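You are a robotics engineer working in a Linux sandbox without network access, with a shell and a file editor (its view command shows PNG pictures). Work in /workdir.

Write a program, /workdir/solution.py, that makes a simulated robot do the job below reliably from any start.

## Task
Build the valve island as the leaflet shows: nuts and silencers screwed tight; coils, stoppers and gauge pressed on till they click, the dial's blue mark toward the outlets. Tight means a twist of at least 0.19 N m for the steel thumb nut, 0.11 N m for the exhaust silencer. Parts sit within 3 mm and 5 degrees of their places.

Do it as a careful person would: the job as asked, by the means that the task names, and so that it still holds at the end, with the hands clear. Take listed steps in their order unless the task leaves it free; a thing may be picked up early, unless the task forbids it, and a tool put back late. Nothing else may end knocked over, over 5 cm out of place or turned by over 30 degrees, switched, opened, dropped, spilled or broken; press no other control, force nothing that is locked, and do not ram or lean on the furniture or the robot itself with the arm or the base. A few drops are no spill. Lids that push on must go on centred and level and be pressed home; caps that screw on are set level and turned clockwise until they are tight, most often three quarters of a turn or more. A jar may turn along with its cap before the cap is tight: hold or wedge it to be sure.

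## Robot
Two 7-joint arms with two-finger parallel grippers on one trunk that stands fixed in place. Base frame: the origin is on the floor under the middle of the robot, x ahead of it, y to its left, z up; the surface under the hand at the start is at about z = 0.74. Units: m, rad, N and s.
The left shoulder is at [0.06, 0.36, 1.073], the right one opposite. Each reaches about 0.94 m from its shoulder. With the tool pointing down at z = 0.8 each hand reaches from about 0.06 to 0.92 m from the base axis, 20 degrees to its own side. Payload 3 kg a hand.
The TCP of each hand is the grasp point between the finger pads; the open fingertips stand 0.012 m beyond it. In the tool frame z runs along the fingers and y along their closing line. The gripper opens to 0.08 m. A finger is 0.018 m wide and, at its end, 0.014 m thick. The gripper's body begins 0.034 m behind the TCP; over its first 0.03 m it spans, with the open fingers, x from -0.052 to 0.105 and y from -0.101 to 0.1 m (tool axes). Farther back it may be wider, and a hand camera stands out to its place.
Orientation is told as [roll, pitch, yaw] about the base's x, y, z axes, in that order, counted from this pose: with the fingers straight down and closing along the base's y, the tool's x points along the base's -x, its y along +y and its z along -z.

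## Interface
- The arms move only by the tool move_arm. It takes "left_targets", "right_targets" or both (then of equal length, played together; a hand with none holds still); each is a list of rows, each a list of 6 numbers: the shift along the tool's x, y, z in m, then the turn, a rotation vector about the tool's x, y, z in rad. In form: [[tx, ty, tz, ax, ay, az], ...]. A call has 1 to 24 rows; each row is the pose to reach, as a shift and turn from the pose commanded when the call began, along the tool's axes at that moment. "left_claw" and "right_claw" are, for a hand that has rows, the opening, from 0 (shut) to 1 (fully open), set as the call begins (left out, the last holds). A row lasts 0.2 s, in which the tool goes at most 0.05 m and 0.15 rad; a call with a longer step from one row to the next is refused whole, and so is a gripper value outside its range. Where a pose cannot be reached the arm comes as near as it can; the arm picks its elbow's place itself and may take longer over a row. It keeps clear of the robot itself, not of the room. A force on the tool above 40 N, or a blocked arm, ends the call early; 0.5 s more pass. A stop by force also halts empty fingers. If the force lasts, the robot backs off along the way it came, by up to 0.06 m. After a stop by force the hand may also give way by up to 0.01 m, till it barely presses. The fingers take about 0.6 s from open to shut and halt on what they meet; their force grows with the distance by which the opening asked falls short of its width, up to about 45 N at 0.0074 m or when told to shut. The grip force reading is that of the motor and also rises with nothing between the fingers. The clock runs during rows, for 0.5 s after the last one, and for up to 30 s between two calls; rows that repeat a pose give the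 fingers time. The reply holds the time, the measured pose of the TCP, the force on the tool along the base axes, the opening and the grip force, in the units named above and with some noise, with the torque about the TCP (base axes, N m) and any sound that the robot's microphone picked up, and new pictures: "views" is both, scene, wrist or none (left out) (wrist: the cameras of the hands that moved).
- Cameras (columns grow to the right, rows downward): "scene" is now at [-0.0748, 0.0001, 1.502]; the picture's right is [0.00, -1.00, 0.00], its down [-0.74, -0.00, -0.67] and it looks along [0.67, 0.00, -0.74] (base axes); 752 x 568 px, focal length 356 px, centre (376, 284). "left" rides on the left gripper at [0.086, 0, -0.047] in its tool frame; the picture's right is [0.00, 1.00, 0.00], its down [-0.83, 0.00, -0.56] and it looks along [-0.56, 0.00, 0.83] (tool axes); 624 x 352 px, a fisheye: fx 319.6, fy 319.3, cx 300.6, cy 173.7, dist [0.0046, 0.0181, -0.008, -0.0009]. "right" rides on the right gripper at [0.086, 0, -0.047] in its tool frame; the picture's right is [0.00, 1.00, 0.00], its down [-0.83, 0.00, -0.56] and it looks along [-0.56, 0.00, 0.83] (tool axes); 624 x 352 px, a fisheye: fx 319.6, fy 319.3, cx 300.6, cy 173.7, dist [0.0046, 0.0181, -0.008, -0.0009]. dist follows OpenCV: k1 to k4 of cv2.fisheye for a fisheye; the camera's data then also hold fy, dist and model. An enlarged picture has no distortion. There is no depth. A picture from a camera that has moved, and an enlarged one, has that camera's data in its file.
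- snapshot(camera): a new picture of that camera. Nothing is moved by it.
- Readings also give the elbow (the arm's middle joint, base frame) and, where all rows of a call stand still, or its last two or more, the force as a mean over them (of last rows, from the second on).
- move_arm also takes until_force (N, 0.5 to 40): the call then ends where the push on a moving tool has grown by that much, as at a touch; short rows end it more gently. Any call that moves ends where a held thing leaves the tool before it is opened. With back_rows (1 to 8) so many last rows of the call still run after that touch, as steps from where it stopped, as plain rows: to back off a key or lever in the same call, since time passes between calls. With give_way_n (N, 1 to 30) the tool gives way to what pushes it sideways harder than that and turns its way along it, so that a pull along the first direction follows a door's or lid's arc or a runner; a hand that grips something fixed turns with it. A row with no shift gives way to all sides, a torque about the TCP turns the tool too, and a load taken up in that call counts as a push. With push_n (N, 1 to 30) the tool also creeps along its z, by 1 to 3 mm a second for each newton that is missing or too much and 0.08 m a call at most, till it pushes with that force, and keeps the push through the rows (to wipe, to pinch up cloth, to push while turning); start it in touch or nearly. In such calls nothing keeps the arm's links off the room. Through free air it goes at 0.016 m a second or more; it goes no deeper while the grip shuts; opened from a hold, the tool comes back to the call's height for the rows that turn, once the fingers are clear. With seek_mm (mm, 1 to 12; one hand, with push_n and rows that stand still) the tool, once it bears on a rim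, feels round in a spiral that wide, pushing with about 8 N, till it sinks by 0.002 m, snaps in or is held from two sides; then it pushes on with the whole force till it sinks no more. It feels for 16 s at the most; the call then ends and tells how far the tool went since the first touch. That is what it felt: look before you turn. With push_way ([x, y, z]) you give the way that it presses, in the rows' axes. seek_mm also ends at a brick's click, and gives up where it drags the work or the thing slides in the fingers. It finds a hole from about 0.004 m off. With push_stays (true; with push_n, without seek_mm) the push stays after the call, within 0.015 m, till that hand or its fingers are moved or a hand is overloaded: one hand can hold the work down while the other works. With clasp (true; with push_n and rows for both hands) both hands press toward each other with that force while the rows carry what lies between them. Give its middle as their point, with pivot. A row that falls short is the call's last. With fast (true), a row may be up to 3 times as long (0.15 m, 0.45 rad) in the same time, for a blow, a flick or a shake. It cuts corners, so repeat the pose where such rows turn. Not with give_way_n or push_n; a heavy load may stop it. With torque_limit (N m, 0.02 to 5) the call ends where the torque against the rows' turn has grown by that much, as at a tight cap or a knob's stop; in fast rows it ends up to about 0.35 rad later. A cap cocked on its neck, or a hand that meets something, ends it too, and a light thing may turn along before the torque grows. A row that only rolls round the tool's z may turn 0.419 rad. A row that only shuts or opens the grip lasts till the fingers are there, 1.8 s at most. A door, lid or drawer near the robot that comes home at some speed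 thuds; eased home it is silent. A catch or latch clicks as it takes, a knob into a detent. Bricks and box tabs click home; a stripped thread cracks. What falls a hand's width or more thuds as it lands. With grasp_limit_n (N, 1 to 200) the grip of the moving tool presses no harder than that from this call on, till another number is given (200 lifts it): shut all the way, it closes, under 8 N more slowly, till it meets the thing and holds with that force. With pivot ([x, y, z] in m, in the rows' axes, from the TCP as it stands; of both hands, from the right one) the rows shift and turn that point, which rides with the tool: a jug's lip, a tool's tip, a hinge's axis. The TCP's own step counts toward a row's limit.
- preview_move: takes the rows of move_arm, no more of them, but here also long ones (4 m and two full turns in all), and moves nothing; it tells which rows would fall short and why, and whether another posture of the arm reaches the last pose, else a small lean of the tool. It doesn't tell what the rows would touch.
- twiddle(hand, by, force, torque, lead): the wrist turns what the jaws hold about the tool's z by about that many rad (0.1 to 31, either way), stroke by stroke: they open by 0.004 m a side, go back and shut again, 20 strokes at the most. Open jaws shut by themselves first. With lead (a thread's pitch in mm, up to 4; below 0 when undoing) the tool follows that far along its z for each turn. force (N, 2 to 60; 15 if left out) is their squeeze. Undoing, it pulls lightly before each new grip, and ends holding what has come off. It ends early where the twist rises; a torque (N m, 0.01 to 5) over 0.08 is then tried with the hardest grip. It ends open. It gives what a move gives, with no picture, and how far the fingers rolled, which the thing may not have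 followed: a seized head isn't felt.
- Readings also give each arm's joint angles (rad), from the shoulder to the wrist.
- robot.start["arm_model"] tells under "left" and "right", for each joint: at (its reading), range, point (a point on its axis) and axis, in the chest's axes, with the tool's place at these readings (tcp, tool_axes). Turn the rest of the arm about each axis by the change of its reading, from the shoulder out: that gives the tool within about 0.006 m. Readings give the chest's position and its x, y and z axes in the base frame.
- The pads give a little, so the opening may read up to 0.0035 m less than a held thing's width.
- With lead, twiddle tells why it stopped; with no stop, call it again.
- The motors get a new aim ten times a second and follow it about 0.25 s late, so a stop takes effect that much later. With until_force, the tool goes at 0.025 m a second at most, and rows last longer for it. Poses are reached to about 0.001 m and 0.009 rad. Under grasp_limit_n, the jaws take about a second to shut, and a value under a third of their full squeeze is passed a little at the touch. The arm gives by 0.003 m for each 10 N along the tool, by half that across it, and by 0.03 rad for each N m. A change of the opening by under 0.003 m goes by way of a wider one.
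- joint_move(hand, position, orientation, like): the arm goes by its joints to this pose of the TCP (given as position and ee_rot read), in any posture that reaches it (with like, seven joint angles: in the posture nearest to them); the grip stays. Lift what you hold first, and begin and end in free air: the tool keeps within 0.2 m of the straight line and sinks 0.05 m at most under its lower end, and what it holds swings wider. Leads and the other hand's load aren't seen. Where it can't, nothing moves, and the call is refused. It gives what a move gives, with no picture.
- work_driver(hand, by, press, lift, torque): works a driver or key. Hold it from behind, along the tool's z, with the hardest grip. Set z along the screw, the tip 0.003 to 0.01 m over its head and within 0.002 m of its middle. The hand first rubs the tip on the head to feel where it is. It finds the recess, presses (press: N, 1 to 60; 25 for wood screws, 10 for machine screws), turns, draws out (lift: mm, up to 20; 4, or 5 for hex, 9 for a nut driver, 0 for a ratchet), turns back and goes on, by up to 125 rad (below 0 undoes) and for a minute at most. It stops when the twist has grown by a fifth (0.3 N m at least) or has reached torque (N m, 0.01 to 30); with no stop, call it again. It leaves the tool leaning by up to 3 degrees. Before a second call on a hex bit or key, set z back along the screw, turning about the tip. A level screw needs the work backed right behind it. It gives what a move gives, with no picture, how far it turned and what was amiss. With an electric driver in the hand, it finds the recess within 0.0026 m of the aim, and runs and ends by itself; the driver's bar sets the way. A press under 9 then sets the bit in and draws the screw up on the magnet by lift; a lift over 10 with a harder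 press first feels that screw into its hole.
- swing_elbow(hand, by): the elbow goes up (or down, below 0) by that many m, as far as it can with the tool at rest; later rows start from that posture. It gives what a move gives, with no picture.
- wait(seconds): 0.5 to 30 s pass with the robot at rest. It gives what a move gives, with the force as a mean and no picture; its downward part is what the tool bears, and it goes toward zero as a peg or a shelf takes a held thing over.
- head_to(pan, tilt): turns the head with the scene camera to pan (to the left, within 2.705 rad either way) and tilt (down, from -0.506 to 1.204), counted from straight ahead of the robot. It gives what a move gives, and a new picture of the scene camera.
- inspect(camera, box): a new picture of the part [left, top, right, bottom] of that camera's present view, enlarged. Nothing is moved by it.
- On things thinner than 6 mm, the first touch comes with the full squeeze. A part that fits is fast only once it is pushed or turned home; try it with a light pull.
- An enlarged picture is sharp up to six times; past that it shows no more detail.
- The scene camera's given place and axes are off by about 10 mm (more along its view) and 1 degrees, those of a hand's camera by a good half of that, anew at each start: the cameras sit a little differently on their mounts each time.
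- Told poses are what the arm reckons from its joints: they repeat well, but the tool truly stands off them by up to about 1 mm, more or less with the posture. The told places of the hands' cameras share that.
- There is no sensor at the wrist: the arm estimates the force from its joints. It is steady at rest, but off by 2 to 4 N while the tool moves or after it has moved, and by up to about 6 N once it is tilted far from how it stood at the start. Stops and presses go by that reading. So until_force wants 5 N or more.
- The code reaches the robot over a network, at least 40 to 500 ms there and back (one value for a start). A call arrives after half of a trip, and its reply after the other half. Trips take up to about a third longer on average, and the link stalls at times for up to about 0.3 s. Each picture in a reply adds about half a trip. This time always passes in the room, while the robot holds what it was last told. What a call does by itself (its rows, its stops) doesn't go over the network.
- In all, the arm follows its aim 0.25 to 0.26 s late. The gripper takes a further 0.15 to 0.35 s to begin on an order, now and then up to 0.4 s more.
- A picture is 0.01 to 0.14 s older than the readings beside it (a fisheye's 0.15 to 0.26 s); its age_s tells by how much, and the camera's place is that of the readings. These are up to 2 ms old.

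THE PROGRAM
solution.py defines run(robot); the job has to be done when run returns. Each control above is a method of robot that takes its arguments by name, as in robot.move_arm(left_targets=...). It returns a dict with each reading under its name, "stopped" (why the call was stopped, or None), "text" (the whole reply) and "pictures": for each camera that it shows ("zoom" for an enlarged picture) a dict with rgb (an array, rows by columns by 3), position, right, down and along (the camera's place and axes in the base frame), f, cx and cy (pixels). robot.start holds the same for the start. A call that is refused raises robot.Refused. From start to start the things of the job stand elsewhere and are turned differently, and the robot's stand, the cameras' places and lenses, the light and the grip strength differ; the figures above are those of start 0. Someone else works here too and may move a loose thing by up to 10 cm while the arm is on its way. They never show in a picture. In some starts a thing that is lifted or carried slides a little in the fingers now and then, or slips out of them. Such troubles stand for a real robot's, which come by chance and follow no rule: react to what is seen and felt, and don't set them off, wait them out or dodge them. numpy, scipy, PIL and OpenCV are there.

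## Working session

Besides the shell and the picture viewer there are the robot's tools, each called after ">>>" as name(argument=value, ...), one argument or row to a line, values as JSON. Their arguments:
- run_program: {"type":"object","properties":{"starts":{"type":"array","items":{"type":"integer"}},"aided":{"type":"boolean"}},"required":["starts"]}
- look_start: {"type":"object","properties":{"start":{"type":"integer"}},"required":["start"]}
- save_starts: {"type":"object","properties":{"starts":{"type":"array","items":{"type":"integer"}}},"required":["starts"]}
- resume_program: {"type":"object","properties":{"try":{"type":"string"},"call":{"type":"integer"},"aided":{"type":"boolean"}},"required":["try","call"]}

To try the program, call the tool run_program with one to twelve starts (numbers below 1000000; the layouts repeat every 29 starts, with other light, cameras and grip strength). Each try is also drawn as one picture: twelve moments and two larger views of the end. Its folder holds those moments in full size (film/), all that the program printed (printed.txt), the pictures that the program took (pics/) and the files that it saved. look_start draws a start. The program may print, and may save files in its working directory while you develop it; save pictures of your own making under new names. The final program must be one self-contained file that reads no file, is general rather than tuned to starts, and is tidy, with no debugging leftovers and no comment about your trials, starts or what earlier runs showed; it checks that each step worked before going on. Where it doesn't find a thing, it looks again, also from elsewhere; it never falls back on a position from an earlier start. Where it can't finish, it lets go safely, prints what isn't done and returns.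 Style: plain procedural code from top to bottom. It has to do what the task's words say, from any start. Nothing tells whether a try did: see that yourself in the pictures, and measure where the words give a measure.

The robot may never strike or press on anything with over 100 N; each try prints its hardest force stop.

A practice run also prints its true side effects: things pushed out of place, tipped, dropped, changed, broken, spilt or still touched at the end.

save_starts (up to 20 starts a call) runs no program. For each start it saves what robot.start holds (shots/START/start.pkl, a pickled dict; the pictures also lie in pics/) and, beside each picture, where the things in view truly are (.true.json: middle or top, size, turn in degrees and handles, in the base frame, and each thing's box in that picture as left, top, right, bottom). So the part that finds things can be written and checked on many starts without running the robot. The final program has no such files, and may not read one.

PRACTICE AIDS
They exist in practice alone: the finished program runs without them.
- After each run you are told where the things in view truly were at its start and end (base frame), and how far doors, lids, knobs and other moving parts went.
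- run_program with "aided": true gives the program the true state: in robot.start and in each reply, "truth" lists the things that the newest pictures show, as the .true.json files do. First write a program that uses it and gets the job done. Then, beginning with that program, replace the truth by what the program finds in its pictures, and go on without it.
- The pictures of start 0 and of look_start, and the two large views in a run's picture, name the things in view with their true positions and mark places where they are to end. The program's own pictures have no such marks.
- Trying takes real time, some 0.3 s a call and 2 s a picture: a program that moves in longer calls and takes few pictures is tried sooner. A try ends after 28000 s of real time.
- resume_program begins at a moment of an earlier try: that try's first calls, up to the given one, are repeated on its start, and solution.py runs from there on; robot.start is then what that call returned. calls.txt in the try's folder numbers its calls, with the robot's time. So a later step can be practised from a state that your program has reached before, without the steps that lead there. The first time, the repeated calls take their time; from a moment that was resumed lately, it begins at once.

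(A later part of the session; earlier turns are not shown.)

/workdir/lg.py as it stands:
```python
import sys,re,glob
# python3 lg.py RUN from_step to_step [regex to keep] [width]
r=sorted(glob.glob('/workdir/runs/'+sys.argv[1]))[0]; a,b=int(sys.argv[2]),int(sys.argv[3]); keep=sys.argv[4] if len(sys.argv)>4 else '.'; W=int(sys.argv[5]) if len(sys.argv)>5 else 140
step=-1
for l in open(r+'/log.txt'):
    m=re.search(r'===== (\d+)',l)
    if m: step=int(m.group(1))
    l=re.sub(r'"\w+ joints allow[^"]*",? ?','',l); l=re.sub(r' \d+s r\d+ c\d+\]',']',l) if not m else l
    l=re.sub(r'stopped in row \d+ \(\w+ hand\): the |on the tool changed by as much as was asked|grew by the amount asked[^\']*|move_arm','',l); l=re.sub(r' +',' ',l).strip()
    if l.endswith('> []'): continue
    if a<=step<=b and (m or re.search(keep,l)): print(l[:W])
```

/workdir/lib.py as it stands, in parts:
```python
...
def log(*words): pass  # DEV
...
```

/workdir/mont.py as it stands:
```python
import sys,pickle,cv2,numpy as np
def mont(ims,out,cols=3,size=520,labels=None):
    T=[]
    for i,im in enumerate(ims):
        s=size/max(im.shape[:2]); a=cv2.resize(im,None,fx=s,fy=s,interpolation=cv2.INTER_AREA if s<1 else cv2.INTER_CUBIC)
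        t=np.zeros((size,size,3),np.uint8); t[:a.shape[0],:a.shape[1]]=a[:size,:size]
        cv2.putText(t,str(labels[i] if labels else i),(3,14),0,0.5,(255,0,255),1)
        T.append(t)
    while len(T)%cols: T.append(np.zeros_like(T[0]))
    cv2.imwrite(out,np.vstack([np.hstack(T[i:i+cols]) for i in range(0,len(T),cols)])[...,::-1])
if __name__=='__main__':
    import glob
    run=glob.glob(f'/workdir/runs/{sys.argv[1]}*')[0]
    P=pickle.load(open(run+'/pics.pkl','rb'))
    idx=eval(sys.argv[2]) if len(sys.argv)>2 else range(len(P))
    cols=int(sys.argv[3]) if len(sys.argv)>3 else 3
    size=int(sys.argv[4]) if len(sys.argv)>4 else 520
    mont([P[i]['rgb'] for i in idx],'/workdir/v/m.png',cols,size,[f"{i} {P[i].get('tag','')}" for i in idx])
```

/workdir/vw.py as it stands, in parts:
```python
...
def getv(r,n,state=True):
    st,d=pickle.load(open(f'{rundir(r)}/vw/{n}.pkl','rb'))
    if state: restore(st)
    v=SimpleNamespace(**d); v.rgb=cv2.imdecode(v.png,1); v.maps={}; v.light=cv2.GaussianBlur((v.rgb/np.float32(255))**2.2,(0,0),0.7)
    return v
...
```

View /workdir/runs/017_start7/film.png

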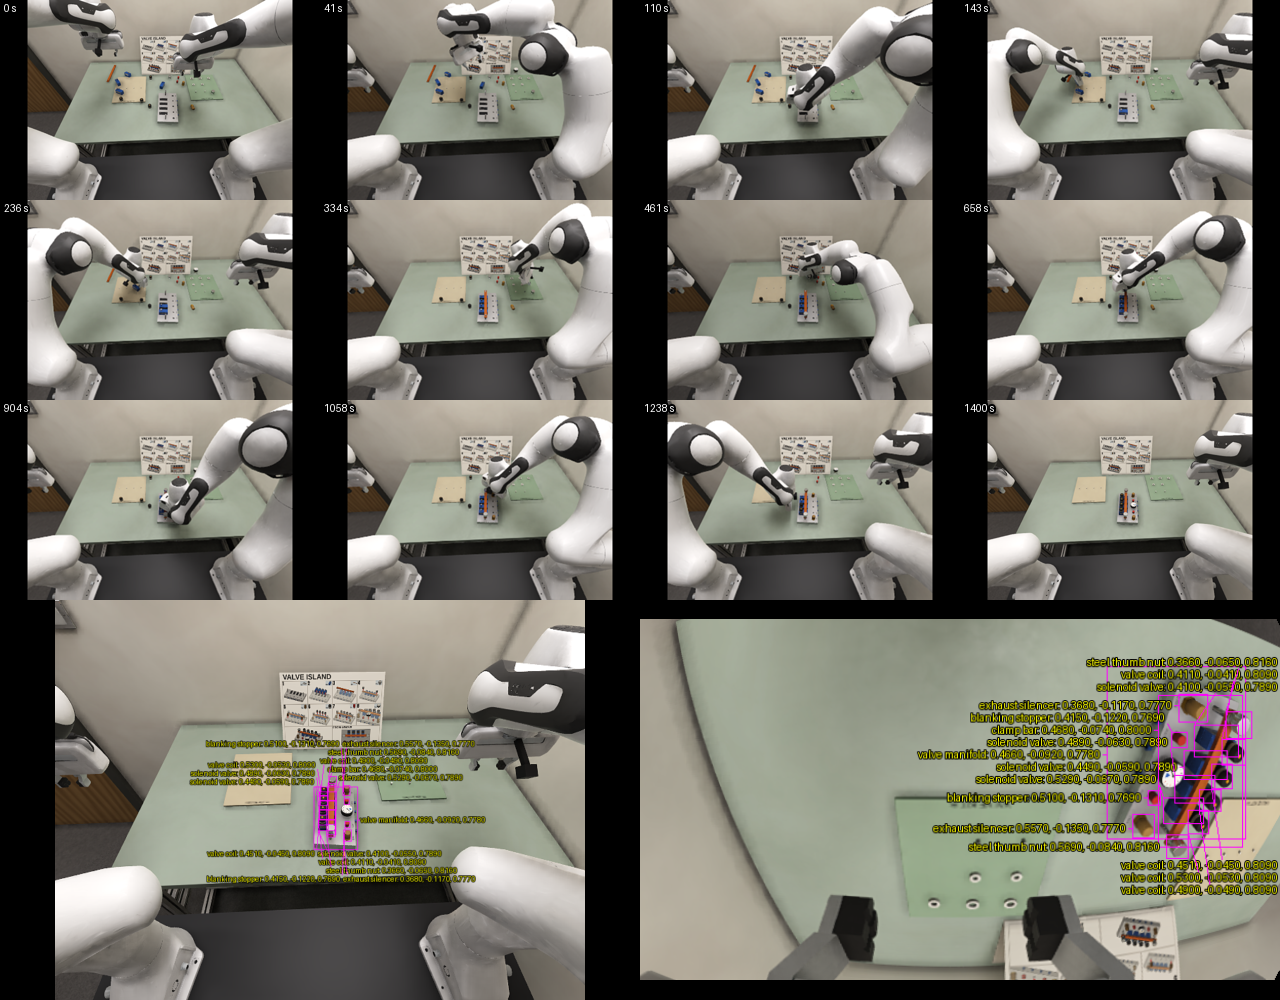

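```bash
cd /workdir; grep -nE '^\[(14[5-9]|15[0-9]|42[5-9]|43[0-9]) ' runs/017_start7/log.txt | cut -c1-330 | sed 's/stopped in row//' ; sed -n '150,156p;432,438p' runs/017_start7/calls.txt | cut -c1-250
cat > gend.py <<'EOF'
from vw import *
import os
ims=[];names=[]
for r in sorted(glob.glob('/workdir/runs/'+sys.argv[1]+'*')):
    n=max(int(f[:-4]) for f in os.listdir(r+'/vw')); ims.append(getv(r,n).rgb); names.append(r.split('start')[-1])
    print(names[-1],[l.split(']',1)[1].strip() for l in open(r+'/log.txt') if 'seated gauge' in l])
mont(ims,'/workdir/v/m.png',3,480,names)
EOF
python3 gend.py 017
```

```text
200:[145 v43 343s r646 c112]    > move_arm [([-1.0, -2.2, 2.1], 0.06, 0.0)]
201:[146 v43 344s r647 c112] shut nut 0.0249
202:[147 v43 345s r650 c112] led 0.37 True True
203:[149 v44 350s r660 c112] manifold right 0.8 [-0.64  1.17 -0.54 -0.13 -0.07  0.03]
204:[149 v44 350s r661 c113]   slid? 0.72 0.71 [ 0.16  1.01 -0.03 -0.02  0.94  0.  ]
205:[149 v44 350s r661 c113]   slid? 0.72 0.71 [ 0.1   0.89  0.28 -0.01 -1.33 -0.  ]
206:[149 v44 350s r661 c113] hold 0.72 0.24 [ 0.17  0.94  0.05 -0.01  0.08 -0.  ]
207:[150 v44 353s r666 c113]    > move_arm [([-1.0, -0.8, 1.0], 0.02, 43.4)]
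208:[151 v44 354s r669 c113]    > move_arm [([-0.1, -0.7, -0.1], 0.04, 42.7)]
209:[151 v44 354s r669 c113]   at [  0.2   -0.22  15.45  -0.13  -0.2  -90.17] []
210:[152 v44 355s r671 c113]    > move_arm [' 3 (right hand): the force on the tool changed by as much as was asked', ([-2.2, -0.7, -0.2], -0.12, 43.1)]
211:[152 v44 355s r671 c113]   at [ -0.31  -0.15  10.35  -0.13  -0.2  -90.17] []
212:[152 v44 355s r671 c113]   at [ -0.31  -0.15  10.35  -0.13  -0.2  -90.17] []
213:[153 v44 356s r675 c113]    > move_arm [' 3 (right hand): the force on the tool passed its limit at 40 N (the readings are from after the stop); the commanded pose is now the measured one', ([-2.8, -1.2, 0.4], -0.06, 43.4), ([-0.115, -0.698, -0.354, 2.71, -0.251, 1.108, -0.276], [0.405, 0.175, 0.319, 2.639, -0.
214:[153 v44 356s r675 c113]   at [ -0.69  -0.38   7.95  -0.13  -0.2  -90.29] []
215:[153 v44 356s r675 c113]   at [ -0.69  -0.38   7.95  -0.13  -0.2  -90.29] []
216:[153 v44 356s r675 c113]   at [ -0.69  -0.38   7.95  -0.13  -0.2  -90.29] []
217:[153 v44 356s r675 c113] rolls -4.000000000000001 1.1 6.283185307179586
417:[433 v85 958s r1595 c190]    > move_arm [' 3 (right hand): the torque grew by the amount asked; the commanded pose is now the measured one', ([-1.4, -1.5, 3.2], -0.28, 43.3)]
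418:[433 v85 958s r1595 c190] stroke 0.2 0.01 True 19.7
419:[435 v85 962s r1599 c190]    > move_arm [' 1 (right hand): the force on the tool passed its limit at 40 N (the readings are from after the stop); the commanded pose is now the measured one', ([-0.166, -0.679, -0.305, 2.704, -0.209, 1.101, -0.309], [0.311, 0.248, 0.274, 2.714, -0.344, 0.201, -1.578])]
420:[436 v85 963s r1602 c190]    > move_arm [' 4 (right hand): the torque grew by the amount asked; the commanded pose is now the measured one', ([-1.3, -1.6, 1.2], -0.35, 43.0)]
421:[436 v85 963s r1602 c190] stroke 0.2 0.05 True 19.9
422:[439 v86 966s r1607 c191] manifold right 0.72 [-1.53  0.26 -0.6  -0.04  0.08 -0.28]
423:[439 v86 966s r1607 c191] seated silencer 1.06 0.0 [-0.05 -0.23  0.81  0.02  0.02  0.  ]
424:[439 v86 966s r1607 c191] ===== 10 silencer [ 95. -66.  -9.]
425:[439 v86 966s r1610 c193] led 0.06 True True
150 352.8 s move_arm
151 354.0 s move_arm
152 355.2 s move_arm
153 356.3 s move_arm
154 357.8 s move_arm
155 359.2 s move_arm
156 363.4 s move_arm
432 958.5 s move_arm
433 960.5 s move_arm
434 961.5 s move_arm
435 962.8 s move_arm
436 964.4 s move_arm
437 965.8 s move_arm
438 965.9 s inspect
16 ['seated gauge 1.19 -0.4 [ 0.07 -0.48 -0.75  0.22  0.13  0.13]']
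3 ['seated gauge 1.06 -0.2 [-0.06  0.67 -0.62 -0.22  0.06 -0.17]']
4 ['seated gauge 1.03 -0.3 [-0.06  0.64 -0.72 -0.14  0.08 -0.04]']
5 ['seated gauge 1.22 0.4 [ 0.06 -0.55  0.05 -0.32  0.22  0.24]']
7 ['seated gauge 1.08 0.3 [-0.03  0.79 -0.3  -0.24  0.03  0.19]']
9 ['seated gauge 1.16 -0.4 [ 0.18 -0.57 -0.73  0.4   0.05 -0.07]']
```

View /workdir/v/m.png

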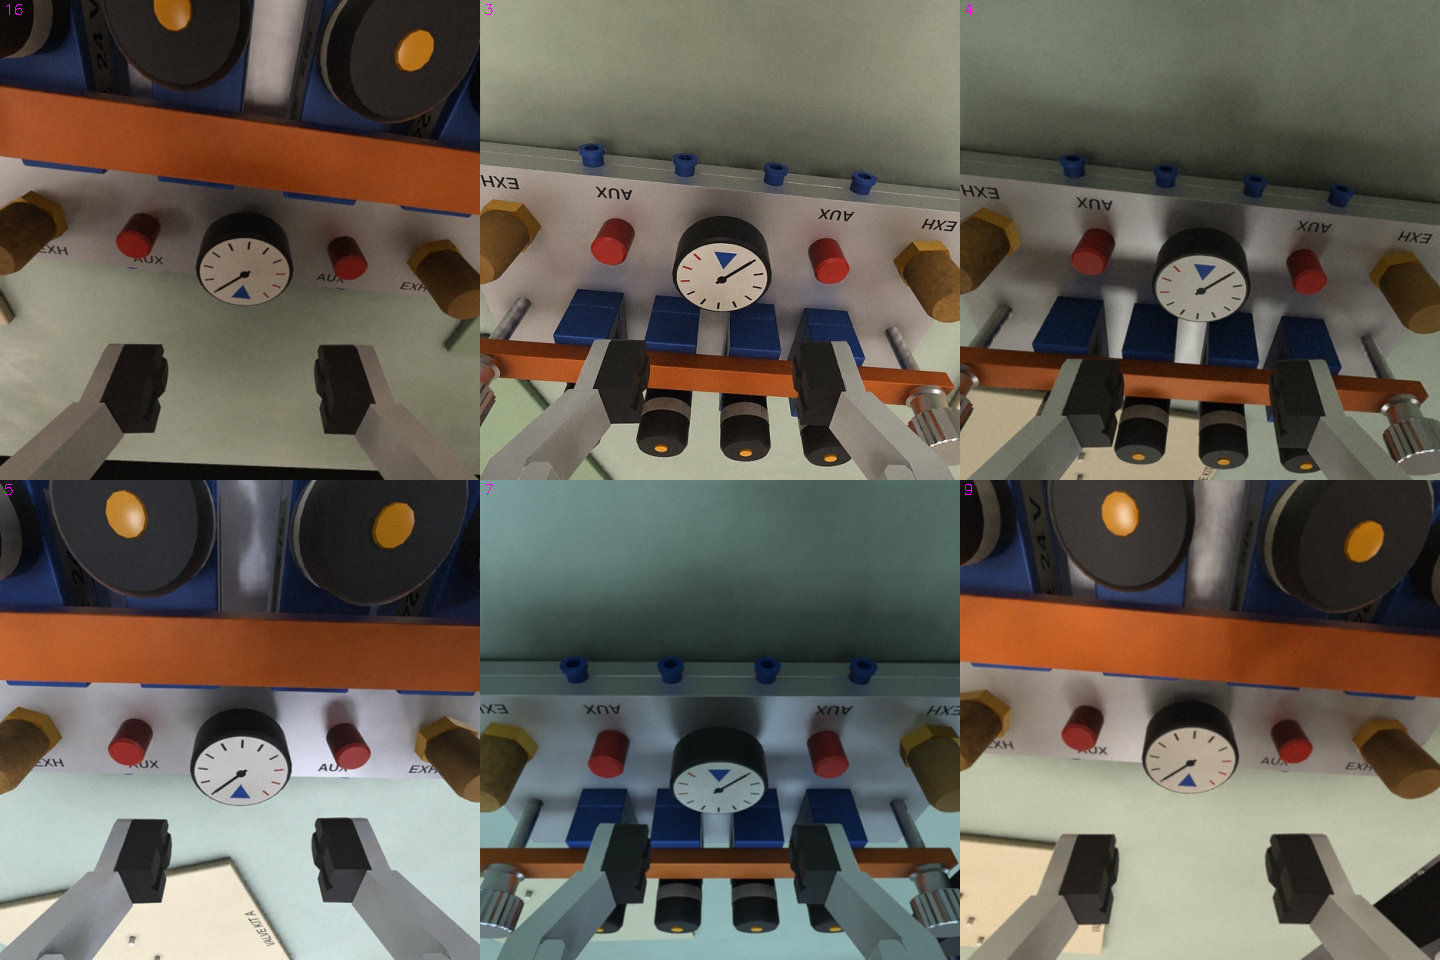

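```bash
cd /workdir; for r in 017_start3 017_start4 017_start7; do echo "== $r"; grep -B7 -A0 'TROUBLE' runs/$r/log.txt | sed -E 's/ [0-9]+s r[0-9]+ c[0-9]+\]/]/' | grep -E 'plan|shut|TROUBLE|left the tool|posture|hold' | cut -c1-190; done; python3 lg.py 017_start3 -1 30 'plan|TROUBLE' 110 | head -60
```

```text
== 017_start3
[93 v29] shut valve 0.056
[94 v29] posture [-0.35  1.19  0.16  0.85 -0.06  0.96 -0.57] [ 0.56  0.37  0.04  2.22  0.31  0.51 -1.52]
[96 v29]    > joint_move ['stopped (left hand): the held thing left the tool; the commanded pose is now the measured one', ([-0.353, 1.028, 0.164, 0.829, -0.049, 1.143, -0.559], [-0.051, -0.
[96 v29] TROUBLE the left arm was stopped in a change of posture (stopped (left hand): the held thing left the tool; the commanded pose is now the measured one)
[96 v29] posture [-0.35  1.03  0.16  0.83 -0.05  1.14 -0.56] [-0.42  0.23  0.01  2.5   0.13  0.57 -2.82]
[97 v29] TROUBLE the valve has left the fingers
[407 v65] shut silencer 0.0208
[408 v65] posture [ 0.08  1.19  0.18  0.98  0.19  0.54 -0.68] [ 0.44  0.36  0.02  2.24  0.23  1.03 -2.89]
[411 v65]    > move_arm ['stopped in row 1 (right hand): the held thing left the tool; the commanded pose is now the measured one', ([-0.436, -0.649, -0.051, 2.705, -0.033, 1.087, -0.461], [
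[411 v65] TROUBLE the silencer has left the fingers
[650 v106] plan gauge left fit 3.79 [0.7987, -0.0199, 0.7581] [ -1.58  -3.68 -37.4  -11.65  17.67  66.09]
[653 v106] shut gauge 0.039
[655 v106]    > move_arm ['heard: thud', 'stopped in row 9 (left hand): the held thing left the tool; the commanded pose is now the measured one', ([0.888, 0.295, -0.382, 2.311, -0.668, 0.29
[655 v106] TROUBLE the gauge has left the fingers
== 017_start4
[119 v37] plan nut right fit 0.56 [0.5748, -0.1652, 0.7601] [  0.     0.   -20.4   -0.    -0.   -91.65]
[122 v37] shut nut 0.025
[123 v37] TROUBLE the nut has left the fingers
== 017_start7
[57 v21] plan valve left fit 0.8 [0.7286, 0.2872, 0.7702] [  0.   0. -22.   0.  -0.   0.]
[60 v21] shut valve 0.0559
[62 v21]    > move_arm ['stopped in row 15 (left hand): the held thing left the tool; the commanded pose is now the measured one', ([0.377, 0.555, 0.131, 1.941, -0.115, 0.654, 0.061], [-0.07
[62 v21] TROUBLE the valve has left the fingers
[194 v49] plan nut right fit 0.52 [0.786, -0.1317, 0.7523] [  0.     0.   -22.6    0.    -0.   177.96]
[197 v49] shut nut 0.0252
[198 v49]    > move_arm ['stopped in row 6 (right hand): the held thing left the tool; the commanded pose is now the measured one', ([-0.117, -0.698, -0.353, 2.71, -0.25, 1.108, -0.276], [0.
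[198 v49] TROUBLE the nut has left the fingers
[228 v57] posture [-0.03  0.73 -0.45  1.63  0.88  1.29  0.69] [ 0.04  0.56 -0.21  2.1  -0.66  0.31  1.52]
[232 v58] TROUBLE the nut is not where it was seen before
[33 v15 70s r171 c45] ===== 0 valve [-60. 0. 0.]
[37 v17] plan valve left fit 0.62 [0.7398, 0.0554, 0.7621] [ 0. 0. -22. -0. -0. -180.]
[49 v19 138s r266 c51] ===== 1 valve [-20. 0. 0.]
[53 v21] plan valve left fit 0.67 [0.6826, 0.4195, 0.7698] [ 0. 0. -22. -0. -0. -180.]
[67 v23 183s r356 c58] ===== 2 valve [20. 0. 0.]
[72 v25] plan valve left fit 0.71 [0.8441, 0.3937, 0.7625] [ 0. 0. -22. -0. -0. -180.]
[85 v27 227s r434 c66] ===== 3 valve [60. 0. 0.]
[90 v29] plan valve left fit 1.68 [0.8549, 0.5668, 0.7626] [ 0. 0. -24.2 0. -10. 0. ]
[96 v29] TROUBLE the left arm was stopped in a change of posture (stopped (left hand): the held thing left the
[97 v29] TROUBLE the valve has left the fingers
[109 v35] plan valve left fit 2.02 [0.8619, 0.5549, 0.7621] [ 0. 0. -24.2 0. -10. 0. ]
[122 v37 329s r596 c94] ===== 4 bar [ 0. -14. 30.]
[126 v39] plan bar left fit 2.06 [0.5612, 0.4508, 0.7526] [ 0. 0. -16.2 -0. -0. -180. ]
[138 v41 363s r641 c97] ===== 5 nut [-102. -14. 38.]
[142 v43] plan nut left fit 0.91 [0.6368, -0.1013, 0.7592] [ 0. 0. -20.4 0. -0. 94.19]
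[190 v47 495s r851 c105] ===== 6 nut [102. -14. 38.]
[197 v49] plan nut right fit 0.51 [0.6617, -0.2549, 0.7602] [ 0. 0. -20.4 0. -0. 66.09]
[257 v53 669s r1137 c113] ===== 7 nut [-102. -14. 38.]
[285 v55 740s r1254 c115] ===== 8 nut [102. -14. 38.]
[307 v57 787s r1330 c117] ===== 9 silencer [-95. -66. -9.]
[311 v59] plan silencer left fit 0.75 [0.7015, -0.056, 0.7592] [ 0. 0. -31.6 -0. -0. -109.66]
[399 v63 982s r1592 c123] ===== 10 silencer [ 95. -66. -9.]
[404 v65] plan silencer right stage 0.98 [0.9024, -0.189, 0.7599] [ 0. 0. -29.4 4.23 -29.8 15.79]
[411 v65] TROUBLE the silencer has left the fingers
[423 v70] plan silencer left stage 5.6 [0.4844, -0.1142, 0.7502] [ -0.2 9.5 -25. 49.88 50.94 -78.29]
[438 v73] plan silencer left fit 0.43 [0.5458, 0.5075, 0.767] [ 0. 0. -31.6 0. -0. -55.59]
[517 v77 1268s r1963 c149] ===== 11 coil [-60. 14. 30.]
[523 v79] plan coil left fit 0.93 [0.7399, 0.3231, 0.7595] [ 0. 0. -17.8 0. -0. -34.53]
[540 v81 1317s r2026 c154] ===== 12 coil [-20. 14. 30.]
[544 v83] plan coil left fit 1.35 [0.6473, 0.1031, 0.752] [ 0. 0. -24.4 0. -0. 51.46]
[557 v85 1350s r2070 c160] ===== 13 coil [20. 14. 30.]
[561 v87] plan coil left fit 1.37 [0.6635, 0.5057, 0.7595] [ 0. 0. -24.4 0. -0. -37.15]
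[575 v89 1388s r2122 c164] ===== 14 coil [60. 14. 30.]
[580 v91] plan coil left stage 4.19 [0.6721, 0.2445, 0.7507] [ 7.92 -1.14 -22.2 -79.72 5.7 153.14]
[594 v94] plan coil left fit 1.38 [0.5598, 0.4157, 0.7596] [ 0. 0. -24.4 0. -0. -87.08]
[607 v96 1463s r2217 c176] ===== 15 stopper [-48. -66. -10.]
[614 v98] plan stopper right fit 1.91 [0.5534, -0.1822, 0.7605] [ 0. 0. -27.2 -0. -0. -120.66]
[627 v100 1508s r2271 c184] ===== 16 stopper [ 48. -66. -10.]
[631 v102] plan stopper right fit 1.53 [0.7266, -0.1002, 0.7611] [ 0. 0. -27.2 0. -0. 96.28]
[644 v104 1545s r2317 c191] ===== 17 gauge [ 0. -66. -10.]
[650 v106] plan gauge left fit 3.79 [0.7987, -0.0199, 0.7581] [ -1.58 -3.68 -37.4 -11.65 17.67 66.09]
[655 v106] TROUBLE the gauge has left the fingers
[666 v112] plan gauge left stage 10.34 [0.7145, 0.0956, 0.756] [ -1.39 3.75 -15.4 116.63 -81.05 54.39]
[683 v116] plan gauge left stage 2.54 [0.5932, 0.3942, 0.7665] [ 3.94 -0.7 -30.8 -85.55 7.56 148.17]
[697 v119] plan gauge left fit 1.63 [0.5523, 0.3212, 0.7661] [ 0. 0. -39.6 0. -0. -95.85]
```

>>> run_program(
  starts=[11,13,14,15,17,18],
)

```text
start 11: the program ran to its end; ended at 1364 s after 613 calls; force stops 0; side effects: none; picture: runs/018_start11/film.png
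truly, at the start (base frame, m): valve manifold middle [0.578, -0.048, 0.778], turned -17.0 degrees; solenoid valve middle [0.795, 0.313, 0.771], turned -79.0 degrees; solenoid valve middle [0.587, 0.099, 0.763], turned -173.0 degrees; solenoid valve middle [0.737, 0.098, 0.763], turned -166.0 degrees; solenoid valve middle [0.463, 0.315, 0.763], turned -162.0 degrees; clamp bar middle [0.592, 0.285, 0.752], turned -90.0 degrees; valve coil middle [0.864, 0.407, 0.752], turned -28.0 degrees; valve coil middle [0.63, 0.294, 0.76], turned -57.0 degrees; valve coil middle [0.709, 0.446, 0.752], turned 120.0 degrees; valve coil middle [0.544, 0.375, 0.76], turned -120.0 degrees; steel thumb nut middle [0.641, -0.241, 0.76], turned 16.0 degrees; exhaust silencer middle [0.635, 0.122, 0.76], turned 164.0 degrees; blanking stopper middle [0.818, -0.394, 0.753], turned 158.0 degrees; steel thumb nut middle [0.52, -0.181, 0.752], turned -107.0 degrees; exhaust silencer middle [0.827, -0.287, 0.76], turned -48.0 degrees; blanking stopper middle [0.692, -0.389, 0.761], turned -65.0 degrees
truly, at the end (base frame, m): valve manifold middle [0.579, -0.053, 0.778], turned -18.0 degrees; solenoid valve middle [0.532, -0.005, 0.789], turned -18.0 degrees; solenoid valve middle [0.569, -0.018, 0.789], turned -18.0 degrees; solenoid valve middle [0.608, -0.03, 0.789], turned -18.0 degrees; solenoid valve middle [0.646, -0.042, 0.789], turned -19.0 degrees; clamp bar middle [0.585, -0.036, 0.8], turned 162.0 degrees; valve coil middle [0.65, -0.029, 0.809], turned 146.0 degrees; valve coil middle [0.536, 0.008, 0.809], turned -172.0 degrees; valve coil middle [0.612, -0.017, 0.809], turned 123.0 degrees; valve coil middle [0.574, -0.004, 0.809], turned -156.0 degrees; steel thumb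 nut middle [0.487, -0.005, 0.816], turned 77.0 degrees; exhaust silencer middle [0.478, -0.056, 0.777], turned -160.0 degrees; blanking stopper middle [0.613, -0.101, 0.769], turned -94.0 degrees; steel thumb nut middle [0.681, -0.069, 0.816], turned -148.0 degrees; exhaust silencer middle [0.658, -0.116, 0.777], turned -45.0 degrees; blanking stopper middle [0.522, -0.071, 0.769], turned 5.0 degrees
Trouble: the bar has left the fingers.
Trouble: the coil has left the fingers.
The valve island is built.

start 13: the program ran to its end; ended at 1434 s after 654 calls; force stops 0; side effects: none; picture: runs/018_start13/film.png
truly, at the start (base frame, m): valve manifold middle [0.657, 0.029, 0.778], turned -22.0 degrees; solenoid valve middle [0.525, 0.299, 0.77], turned 98.0 degrees; solenoid valve middle [0.445, 0.206, 0.763], turned -20.0 degrees; solenoid valve middle [0.83, 0.3, 0.768], turned 113.0 degrees; solenoid valve middle [0.586, 0.503, 0.763], turned 67.0 degrees; clamp bar middle [0.605, 0.302, 0.752], turned -79.0 degrees; valve coil middle [0.492, 0.409, 0.752], turned 127.0 degrees; valve coil middle [0.696, 0.226, 0.76], turned 34.0 degrees; valve coil middle [0.747, 0.496, 0.752], turned -90.0 degrees; valve coil middle [0.689, 0.497, 0.752], turned -4.0 degrees; steel thumb nut middle [0.582, -0.127, 0.76], turned -176.0 degrees; exhaust silencer middle [0.522, -0.297, 0.768], turned -76.0 degrees; blanking stopper middle [0.919, -0.276, 0.753], turned -84.0 degrees; steel thumb nut middle [0.536, -0.135, 0.76], turned -99.0 degrees; exhaust silencer middle [0.472, -0.196, 0.751], turned 8.0 degrees; blanking stopper middle [0.74, -0.157, 0.761], turned -174.0 degrees
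truly, at the end (base frame, m): valve manifold middle [0.656, 0.028, 0.778], turned -24.0 degrees; solenoid valve middle [0.687, 0.049, 0.789], turned -24.0 degrees; solenoid valve middle [0.651, 0.065, 0.789], turned -24.0 degrees; solenoid valve middle [0.723, 0.033, 0.789], turned -24.0 degrees; solenoid valve middle [0.614, 0.081, 0.789], turned -24.0 degrees; clamp bar middle [0.663, 0.045, 0.8], turned -24.0 degrees; valve coil middle [0.729, 0.046, 0.809], turned 149.0 degrees; valve coil middle [0.656, 0.078, 0.809], turned 51.0 degrees; valve coil middle [0.62, 0.094, 0.809], turned -146.0 degrees; valve coil middle [0.693, 0.061, 0.809], turned -9.0 degrees; steel thumb nut middle [0.756, 0.003, 0.816], turned -124.0 degrees; exhaust silencer middle [0.555, 0.035, 0.777], turned -78.0 degrees; blanking stopper middle [0.686, -0.023, 0.769], turned 97.0 degrees; steel thumb nut middle [0.57, 0.085, 0.816], turned -27.0 degrees; exhaust silencer middle [0.729, -0.042, 0.777], turned 4.0 degrees; blanking stopper middle [0.598, 0.016, 0.769], turned -163.0 degrees
Trouble: the valve is not where it was seen before.
Trouble: the left hand did not arrive.
Trouble: the left hand did not arrive.
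Trouble: the left hand did not arrive.
The valve island is built.

start 14: the program ran to its end; ended at 2046 s after 866 calls; force stops 0; side effects: none; picture: runs/018_start14/film.png
truly, at the start (base frame, m): valve manifold middle [0.683, -0.121, 0.778], turned -90.0 degrees; solenoid valve middle [0.86, 0.174, 0.763], turned 88.0 degrees; solenoid valve middle [0.602, 0.149, 0.771], turned -171.0 degrees; solenoid valve middle [0.592, 0.372, 0.763], turned 168.0 degrees; solenoid valve middle [0.724, 0.071, 0.771], turned 75.0 degrees; clamp bar middle [0.499, 0.08, 0.75], turned 8.0 degrees; valve coil middle [0.576, 0.218, 0.76], turned 111.0 degrees; valve coil middle [0.68, 0.129, 0.76], turned -106.0 degrees; valve coil middle [0.541, 0.276, 0.76], turned 23.0 degrees; valve coil middle [0.574, -0.053, 0.752], turned -52.0 degrees; steel thumb nut middle [0.698, -0.331, 0.76], turned -146.0 degrees; exhaust silencer middle [0.517, -0.051, 0.76], turned 10.0 degrees; blanking stopper middle [0.548, -0.375, 0.761], turned -33.0 degrees; steel thumb nut middle [0.768, -0.273, 0.76], turned -3.0 degrees; exhaust silencer middle [0.807, -0.322, 0.768], turned 20.0 degrees; blanking stopper middle [0.61, -0.27, 0.761], turned 136.0 degrees
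truly, at the end (base frame, m): valve manifold middle [0.68, -0.125, 0.778], turned -90.0 degrees; solenoid valve middle [0.712, -0.185, 0.789], turned -91.0 degrees; solenoid valve middle [0.712, -0.105, 0.789], turned -90.0 degrees; solenoid valve middle [0.712, -0.065, 0.789], turned -90.0 degrees; solenoid valve middle [0.711, -0.145, 0.789], turned -90.0 degrees; clamp bar middle [0.698, -0.125, 0.8], turned -90.0 degrees; valve coil middle [0.726, -0.186, 0.809], turned -39.0 degrees; valve coil middle [0.726, -0.105, 0.809], turned 19.0 degrees; valve coil middle [0.725, -0.145, 0.809], turned -157.0 degrees; valve coil middle [0.726, -0.065, 0.809], turned 143.0 degrees; steel thumb nut middle [0.698, -0.023, 0.817], turned -119.0 degrees; exhaust silencer middle [0.646, -0.03, 0.777], turned 116.0 degrees; blanking stopper middle [0.646, -0.077, 0.769], turned -46.0 degrees; steel thumb nut middle [0.697, -0.227, 0.816], turned -137.0 degrees; exhaust silencer middle [0.645, -0.22, 0.777], turned 134.0 degrees; blanking stopper middle [0.645, -0.173, 0.769], turned 133.0 degrees
Trouble: the valve has left the fingers.
Trouble: the valve is not where it was seen before.
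Trouble: no picture shows a loose valve.
Trouble: the valve has left the fingers.
Trouble: the fingers shut to 0 mm on the nut.
Trouble: the coil has left the fingers.
Trouble: the stopper has left the fingers.
Trouble: the gauge has left the fingers.
The valve island is built.

start 15: the program ran to its end; ended at 1534 s after 698 calls; force stops 1, the hardest at 40 N; side effects: none; picture: runs/018_start15/film.png
truly, at the start (base frame, m): valve manifold middle [0.478, -0.025, 0.778], turned 176.0 degrees; solenoid valve middle [0.787, 0.427, 0.768], turned 37.0 degrees; solenoid valve middle [0.874, 0.313, 0.763], turned -30.0 degrees; solenoid valve middle [0.699, -0.066, 0.763], turned 53.0 degrees; solenoid valve middle [0.601, 0.215, 0.771], turned -70.0 degrees; clamp bar middle [0.54, 0.329, 0.752], turned 30.0 degrees; valve coil middle [0.533, 0.179, 0.76], turned -104.0 degrees; valve coil middle [0.66, 0.106, 0.752], turned -23.0 degrees; valve coil middle [0.651, 0.013, 0.752], turned 169.0 degrees; valve coil middle [0.553, 0.104, 0.752], turned -130.0 degrees; steel thumb nut middle [0.674, -0.143, 0.752], turned 95.0 degrees; exhaust silencer middle [0.738, -0.139, 0.76], turned 128.0 degrees; blanking stopper middle [0.737, 0.093, 0.753], turned -146.0 degrees; steel thumb nut middle [0.845, -0.299, 0.752], turned -102.0 degrees; exhaust silencer middle [0.611, -0.408, 0.768], turned 68.0 degrees; blanking stopper middle [0.791, -0.079, 0.753], turned -98.0 degrees
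truly, at the end (base frame, m): valve manifold middle [0.477, -0.027, 0.778], turned 176.0 degrees; solenoid valve middle [0.455, -0.056, 0.789], turned 176.0 degrees; solenoid valve middle [0.415, -0.054, 0.789], turned 176.0 degrees; solenoid valve middle [0.535, -0.062, 0.789], turned 176.0 degrees; solenoid valve middle [0.495, -0.059, 0.789], turned 176.0 degrees; clamp bar middle [0.476, -0.045, 0.8], turned 176.0 degrees; valve coil middle [0.414, -0.068, 0.809], turned -134.0 degrees; valve coil middle [0.494, -0.073, 0.809], turned -64.0 degrees; valve coil middle [0.534, -0.076, 0.809], turned 61.0 degrees; valve coil middle [0.454, -0.07, 0.809], turned 131.0 degrees; steel thumb nut middle [0.374, -0.037, 0.816], turned -171.0 degrees; exhaust silencer middle [0.385, 0.015, 0.777], turned 150.0 degrees; blanking stopper middle [0.528, 0.004, 0.769], turned -82.0 degrees; steel thumb nut middle [0.578, -0.051, 0.817], turned -43.0 degrees; exhaust silencer middle [0.575, 0.001, 0.777], turned 122.0 degrees; blanking stopper middle [0.432, 0.011, 0.769], turned 80.0 degrees
Trouble: the nut is not where it was seen before.
Trouble: the nut is not where it was seen before.
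Trouble: the stopper has left the fingers.
Trouble: the stopper is not where it was seen before.
The valve island is built.

start 17: the program ran to its end; ended at 1424 s after 609 calls; force stops 0; side effects: none; picture: runs/018_start17/film.png
truly, at the start (base frame, m): valve manifold middle [0.562, 0.022, 0.778], turned -144.0 degrees; solenoid valve middle [0.733, 0.3, 0.771], turned 129.0 degrees; solenoid valve middle [0.549, 0.368, 0.771], turned -178.0 degrees; solenoid valve middle [0.533, 0.229, 0.771], turned 122.0 degrees; solenoid valve middle [0.759, 0.008, 0.763], turned 4.0 degrees; clamp bar middle [0.641, 0.306, 0.752], turned 91.0 degrees; valve coil middle [0.843, 0.381, 0.752], turned -91.0 degrees; valve coil middle [0.745, 0.149, 0.752], turned 148.0 degrees; valve coil middle [0.805, 0.289, 0.76], turned -151.0 degrees; valve coil middle [0.757, 0.456, 0.752], turned 133.0 degrees; steel thumb nut middle [0.573, -0.361, 0.76], turned 14.0 degrees; exhaust silencer middle [0.771, 0.083, 0.76], turned 96.0 degrees; blanking stopper middle [0.832, -0.429, 0.753], turned -143.0 degrees; steel thumb nut middle [0.733, -0.267, 0.76], turned -155.0 degrees; exhaust silencer middle [0.801, -0.242, 0.768], turned 52.0 degrees; blanking stopper middle [0.737, -0.068, 0.753], turned 21.0 degrees
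truly, at the end (base frame, m): valve manifold middle [0.559, 0.023, 0.778], turned -145.0 degrees; solenoid valve middle [0.561, -0.015, 0.789], turned -145.0 degrees; solenoid valve middle [0.626, 0.031, 0.789], turned -145.0 degrees; solenoid valve middle [0.593, 0.009, 0.789], turned -145.0 degrees; solenoid valve middle [0.528, -0.038, 0.789], turned -145.0 degrees; clamp bar middle [0.57, 0.008, 0.8], turned 35.0 degrees; valve coil middle [0.536, -0.049, 0.809], turned -20.0 degrees; valve coil middle [0.569, -0.026, 0.809], turned -110.0 degrees; valve coil middle [0.601, -0.003, 0.809], turned 157.0 degrees; valve coil middle [0.634, 0.02, 0.809], turned 13.0 degrees; steel thumb nut middle [0.653, 0.067, 0.816], turned 119.0 degrees; exhaust silencer middle [0.461, -0.004, 0.777], turned -34.0 degrees; blanking stopper middle [0.5, 0.023, 0.769], turned -84.0 degrees; steel thumb nut middle [0.486, -0.05, 0.816], turned -100.0 degrees; exhaust silencer middle [0.617, 0.106, 0.777], turned 133.0 degrees; blanking stopper middle [0.579, 0.079, 0.769], turned 140.0 degrees
The valve island is built.

start 18: the program ran to its end; ended at 2140 s after 903 calls; force stops 0; side effects: none; picture: runs/018_start18/film.png
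truly, at the start (base frame, m): valve manifold middle [0.677, 0.05, 0.778], turned -90.0 degrees; solenoid valve middle [0.688, 0.452, 0.771], turned -144.0 degrees; solenoid valve middle [0.946, 0.334, 0.763], turned 149.0 degrees; solenoid valve middle [0.777, 0.266, 0.771], turned -133.0 degrees; solenoid valve middle [0.87, 0.347, 0.763], turned 139.0 degrees; clamp bar middle [0.605, 0.297, 0.752], turned -104.0 degrees; valve coil middle [0.539, 0.251, 0.76], turned 149.0 degrees; valve coil middle [0.568, 0.135, 0.752], turned 65.0 degrees; valve coil middle [0.798, 0.48, 0.752], turned -174.0 degrees; valve coil middle [0.733, 0.358, 0.76], turned -114.0 degrees; steel thumb nut middle [0.884, -0.218, 0.752], turned 101.0 degrees; exhaust silencer middle [0.795, 0.092, 0.76], turned -128.0 degrees; blanking stopper middle [0.773, 0.001, 0.753], turned 136.0 degrees; steel thumb nut middle [0.846, -0.35, 0.752], turned 171.0 degrees; exhaust silencer middle [0.802, -0.049, 0.76], turned 132.0 degrees; blanking stopper middle [0.579, -0.086, 0.753], turned -175.0 degrees
truly, at the end (base frame, m): valve manifold middle [0.675, 0.052, 0.778], turned -91.0 degrees; solenoid valve middle [0.707, 0.071, 0.789], turned -90.0 degrees; solenoid valve middle [0.706, -0.009, 0.789], turned -91.0 degrees; solenoid valve middle [0.707, 0.111, 0.789], turned -91.0 degrees; solenoid valve middle [0.706, 0.031, 0.789], turned -91.0 degrees; clamp bar middle [0.693, 0.051, 0.8], turned -91.0 degrees; valve coil middle [0.721, 0.071, 0.809], turned 76.0 degrees; valve coil middle [0.72, -0.009, 0.809], turned 134.0 degrees; valve coil middle [0.72, 0.031, 0.809], turned -80.0 degrees; valve coil middle [0.721, 0.111, 0.809], turned -70.0 degrees; steel thumb nut middle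 [0.691, -0.051, 0.816], turned 102.0 degrees; exhaust silencer middle [0.642, 0.147, 0.777], turned 77.0 degrees; blanking stopper middle [0.639, 0.004, 0.769], turned 144.0 degrees; steel thumb nut middle [0.694, 0.153, 0.816], turned 128.0 degrees; exhaust silencer middle [0.639, -0.043, 0.777], turned 66.0 degrees; blanking stopper middle [0.641, 0.1, 0.769], turned -57.0 degrees
Trouble: the coil has left the fingers.
Trouble: the coil does not go into its seat.
Trouble: the coil does not go into its seat.
Trouble: the coil does not go into its seat.
Trouble: the coil does not go into its seat.
Trouble: the coil has left the fingers.
Trouble: the stopper is not where it was seen before.
The valve island is built.
```

```bash
cd /workdir; python3 lg.py 018_start18 -1 30 'plan|TROUBLE' 110 | grep -A22 '= 1[1-4] coil' | head -50
```

```text
[500 v75 1076s r1674 c189] ===== 11 coil [-60. 14. 30.]
[506 v77] plan coil left fit 0.93 [0.5679, 0.1348, 0.7527] [ 0. 0. -17.8 -0. -0. -107.54]
[511 v77] TROUBLE the coil has left the fingers
[521 v83] plan coil left fit 0.9 [0.7328, 0.3578, 0.7604] [ 0. 0. -17.8 0. -0. -67.48]
[534 v85 1165s r1836 c223] ===== 12 coil [-20. 14. 30.]
[538 v87] plan coil left fit 1.38 [0.5483, 0.0969, 0.7549] [ 0. 0. -24.4 0. -0. 18.03]
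[567 v90] TROUBLE the coil does not go into its seat
[589 v97] plan coil left fit 1.36 [0.5393, 0.2503, 0.7601] [ 0. 0. -24.4 0. -0. -116.98]
[602 v99 1344s r2202 c258] ===== 13 coil [20. 14. 30.]
[608 v101] plan coil left stage 3.77 [0.7984, 0.4802, 0.7511] [ -1.07 -7.93 -20. -42.8 48.96 74.13]
[623 v104] plan coil left fit 1.37 [0.6553, 0.433, 0.7607] [ 0. 0. -24.4 0. -0. 156.17]
[637 v106 1423s r2343 c279] ===== 14 coil [60. 14. 30.]
[647 v109] plan coil left fit 1.5 [0.4922, 0.422, 0.7532] [ 0. 0. -24.4 -0. -0. 158.66]
[676 v112] TROUBLE the coil does not go into its seat
[695 v119] plan coil right fit 1.71 [0.4814, 0.0744, 0.7551] [ 0. 0. -24.4 0. -0. -154.09]
[724 v122] TROUBLE the coil does not go into its seat
[746 v129] plan coil right fit 1.39 [0.4911, -0.0141, 0.7536] [ 0. 0. -24.4 0. -0. 97.44]
[775 v132] TROUBLE the coil does not go into its seat
[780 v133] TROUBLE the coil has left the fingers
[793 v139] plan coil right stage 5.15 [0.4385, 0.0019, 0.7521] [ 3.97 0.51 -26.6 86.79 5.54 -150.33]
[808 v142] plan coil right fit 1.39 [0.7074, -0.3653, 0.7616] [ 0. 0. -24.4 0. -0. 127.86]
[821 v144 1955s r3341 c386] ===== 15 stopper [-48. -66. -10.]
[829 v146] plan stopper left fit 1.61 [0.5791, -0.086, 0.7525] [ 0. 0. -27.2 0. -0. 12.21]
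[842 v148 1999s r3410 c395] ===== 16 stopper [ 48. -66. -10.]
[846 v150] TROUBLE the stopper is not where it was seen before
[867 v161] plan stopper left fit 3.02 [0.774, 0.0, 0.7524] [ 0. 0. -27.2 0. -0. 72.56]
[880 v163 2085s r3534 c421] ===== 17 gauge [ 0. -66. -10.]
[885 v165] plan gauge right fit 1.91 [0.6913, -0.1677, 0.7665] [ 0. 0. -39.6 0. -0. 95.56]
```

```bash
cd /workdir; python3 lg.py 018_start13 -1 30 'TROUBLE' 110 | grep -B1 TROUBLE; grep -n -B9 'did not arrive' runs/018_start13/log.txt | sed -E 's/ [0-9]+s r[0-9]+ c[0-9]+\]/]/' | cut -c1-330 | head -36
```

```text
[31 v15 64s r180 c48] ===== 0 valve [-60. 0. 0.]
[35 v17] TROUBLE the valve is not where it was seen before
--
[94 v33 239s r436 c106] ===== 3 valve [60. 0. 0.]
[100 v35] TROUBLE the left hand did not arrive
[112 v40] TROUBLE the left hand did not arrive
[124 v45] TROUBLE the left hand did not arrive
122-[96 v34] led 0.34 True True
123-[98 v35] locate valve [0.8293, 0.3006, 0.7676] 10:0.83/0.65/1.67 10:0.81/0.68/1.66 10:0.78/0.63/1.57 0:0.73/0.25/1.25
124-[98 v35]   last view 0.8 0.8
125-[98 v35] change [-0.16 -0.14 -0.87  2.76  0.7   0.37]
126-[98 v35] plan valve left fit 1.59 [0.8294, 0.3005, 0.7685] [   0.    0.  -22.   -0.   -0. -180.]
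127-[99 v35]    > move_arm ['left hand out of reach, approached as far as the arm can: row 1 (row 1: the arm is stretched; short by 0.012 m and 0.035 rad)', ([-0.5, -1.4, -0.4], -0.08, 0.1)]
128-[99 v35] off goal [  0.23  -2.22 -11.37  -2.24  -0.97  -0.21]
129-[100 v35]    > move_arm ['left hand out of reach, approached as far as the arm can: row 1 (row 1: the arm is stretched; short by 0.01 m and 0.035 rad)', ([0.3, -2.0, -0.2], -0.06, 0.1)]
130-[100 v35] off goal [  1.19  -3.16 -10.34  -2.13  -0.79  -0.18]
131:[100 v35] TROUBLE the left hand did not arrive
--
139-[108 v39] led 0.11 True True
140-[110 v40] locate valve [0.8292, 0.3003, 0.7679] 10:0.85/0.73/1.75 10:0.85/0.73/1.73 10:0.78/0.59/1.50 0:0.72/0.19/1.14
141-[110 v40]   last view 0.81 0.82
142-[110 v40] change [ 0.14  0.42 -0.98  2.84  1.19  0.16]
143-[110 v40] plan valve left fit 1.37 [0.8297, 0.3006, 0.7688] [   0.    0.  -22.   -0.   -0. -180.]
144-[111 v40]    > move_arm ['left hand out of reach, approached as far as the arm can: row 1 (row 1: the arm is stretched; short by 0.012 m and 0.035 rad)', ([0.4, -0.4, -0.9], -0.04, 0.0)]
145-[111 v40] off goal [  0.37  -2.16 -12.85  -2.32  -0.86  -0.08]
146-[112 v40]    > move_arm ['left hand out of reach, approached as far as the arm can: row 1 (row 1: the arm is stretched; short by 0.012 m and 0.035 rad)', ([0.4, -0.6, -0.2], 0.01, 0.0)]
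147-[112 v40] off goal [  0.8   -3.09 -10.63  -1.97  -0.63  -0.11]
148:[112 v40] TROUBLE the left hand did not arrive
--
156-[120 v44] led 0.2 True True
157-[122 v45] locate valve [0.8294, 0.3, 0.7685] 10:0.89/0.83/1.83 10:0.89/0.76/1.78 10:0.78/0.63/1.50 0:0.71/0.17/1.08
158-[122 v45]   last view 0.86 0.88
159-[122 v45] change [ 0.41  0.83 -0.2   1.7   3.34 -0.03]
160-[122 v45] plan valve left fit 1.45 [0.8301, 0.3007, 0.7686] [   0.    0.  -22.   -0.   -0. -180.]
161-[123 v45]    > move_arm ['left hand out of reach, approached as far as the arm can: row 1 (row 1: the arm is stretched; short by 0.013 m and 0.052 rad)', ([0.7, -0.9, 0.7], -0.07, 0.1)]
162-[123 v45] off goal [  2.2   -2.98 -12.21  -1.43  -2.74  -0.01]
163-[124 v45]    > move_arm ['left hand out of reach, approached as far as the arm can: row 1 (row 1: the arm is stretched; short by 0.011 m and 0.052 rad)', ([0.6, -1.4, -0.8], -0.02, 0.2)]
164-[124 v45] off goal [  2.07  -3.44 -10.31  -1.14  -2.05   0.01]
165:[124 v45] TROUBLE the left hand did not arrive
```

```bash
cd /workdir; python3 lg.py 018_start18 12 14 'locate coil|last view|hold|  at |TROUBLE|plan' 150 | head -40; python3 vw.py 018_start18 "[85,86,87,107,108,109,117,118,119]" 3 420 raw
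```

```text
[534 v85 1165s r1836 c223] ===== 12 coil [-20. 14. 30.]
[536 v86] locate coil [0.5477, 0.0975, 0.7529] 0:0.76/0.61/1.73 0:0.72/0.61/1.68 3:0.76/0.64/1.63 76:0.18/0.21/0.55
[536 v86] last view 0.76 0.61
[538 v87] locate coil [0.5482, 0.0968, 0.7531] 0:0.76/0.40/1.53 0:0.78/0.41/1.53 1:0.75/0.52/1.49 180:0.52/0.53/1.15
[538 v87] last view 0.78 0.46
[538 v87] plan coil left fit 1.38 [0.5483, 0.0969, 0.7549] [ 0. 0. -24.4 0. -0. 18.03]
[544 v88] hold 0.51 0.55 [-3.2 -0.95 2.95 -0.01 5.32 0. ]
[553 v89] hold 0.39 0.47 [-0.02 -0.1 -0.01 0. 0.1 -0. ]
[562 v90] hold 0.46 0.5 [-0.38 0.12 0.06 0. 0.19 -0. ]
[567 v90] TROUBLE the coil does not go into its seat
[572 v91] hold 0.47 0.75 [ 0.36 0.89 0.2 0.02 0.17 -0. ]
[587 v96] locate coil [0.5387, 0.2505, 0.7609] 0:0.68/0.93/2.05 0:0.69/0.93/2.04 3:0.70/0.93/1.93 180:0.19/1.00/1.23
[587 v96] last view 0.68 0.93
[589 v97] locate coil [0.5393, 0.2503, 0.7607] 0:0.81/0.79/1.91 0:0.81/0.79/1.91 1:0.81/0.76/1.76 180:0.48/0.46/1.01
[589 v97] last view 0.89 0.68
[589 v97] plan coil left fit 1.36 [0.5393, 0.2503, 0.7601] [ 0. 0. -24.4 0. -0. -116.98]
[595 v98] hold 0.63 0.65 [ 0.61 0.35 -0.3 0. -0.07 0. ]
[602 v99 1344s r2202 c258] ===== 13 coil [20. 14. 30.]
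[605 v100] locate coil [0.7957, 0.4765, 0.753] 90:0.72/0.79/1.79 91:0.41/0.36/0.93 95:0.37/0.34/0.87 0:0.40/0.19/0.72
[605 v100] last view 0.72 0.79
[608 v101] locate coil [0.7992, 0.4804, 0.7516] 90:0.69/0.62/1.62 90:0.68/0.62/1.59 92:0.52/0.48/1.22 0:0.19/0.13/0.51
[608 v101] last view 0.68 0.63
[608 v101] plan coil left stage 3.77 [0.7984, 0.4802, 0.7511] [ -1.07 -7.93 -20. -42.8 48.96 74.13]
[615 v102] hold 0.88 0.56 [-1.49 -1. 0.18 -0.01 0.11 -0.01]
[621 v103] locate coil [0.6555, 0.4338, 0.7599] 0:0.74/0.93/2.04 0:0.69/0.93/1.99 0:0.74/0.93/1.93
[621 v103] last view 0.74 0.93
[623 v104] locate coil [0.6559, 0.4331, 0.7607] 0:0.80/0.59/1.72 2:0.81/0.71/1.71 0:0.79/0.58/1.68 180:0.29/0.47/0.78
[623 v104] last view 0.88 0.69
[623 v104] plan coil left fit 1.37 [0.6553, 0.433, 0.7607] [ 0. 0. -24.4 0. -0. 156.17]
[629 v105] hold 0.61 0.4 [ 0.36 -0.22 -0.03 0.01 -0.06 -0. ]
[637 v106 1423s r2343 c279] ===== 14 coil [60. 14. 30.]
[639 v107] locate coil [0.4914, 0.4207, 0.7529] 180:0.86/1.00/1.97 180:0.90/1.00/1.96 0:0.81/0.58/1.61 1:0.80/0.59/1.48
[639 v107] last view 0.86 1.0
[643 v108] locate coil [0.4926, 0.4209, 0.7522] 0:0.78/0.43/1.55 1:0.79/0.44/1.42 180:0.44/0.74/1.31 180:0.40/0.75/1.23
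[643 v108] last view 0.76 0.62
[647 v109] locate coil [0.4928, 0.4216, 0.7538] 0:0.80/0.40/1.50 0:0.77/0.38/1.48 180:0.81/0.48/1.44 2:0.80/0.42/1.42
[647 v109] last view 0.84 0.52
[647 v109] plan coil left fit 1.5 [0.4922, 0.422, 0.7532] [ 0. 0. -24.4 -0. -0. 158.66]
[653 v110] hold 0.54 0.71 [-3.97 0.3 1.47 -0.01 4.96 0. ]
[662 v111] hold 0.44 0.68 [-0.7 -0.07 -0.12 -0.01 0.13 0. ]
```

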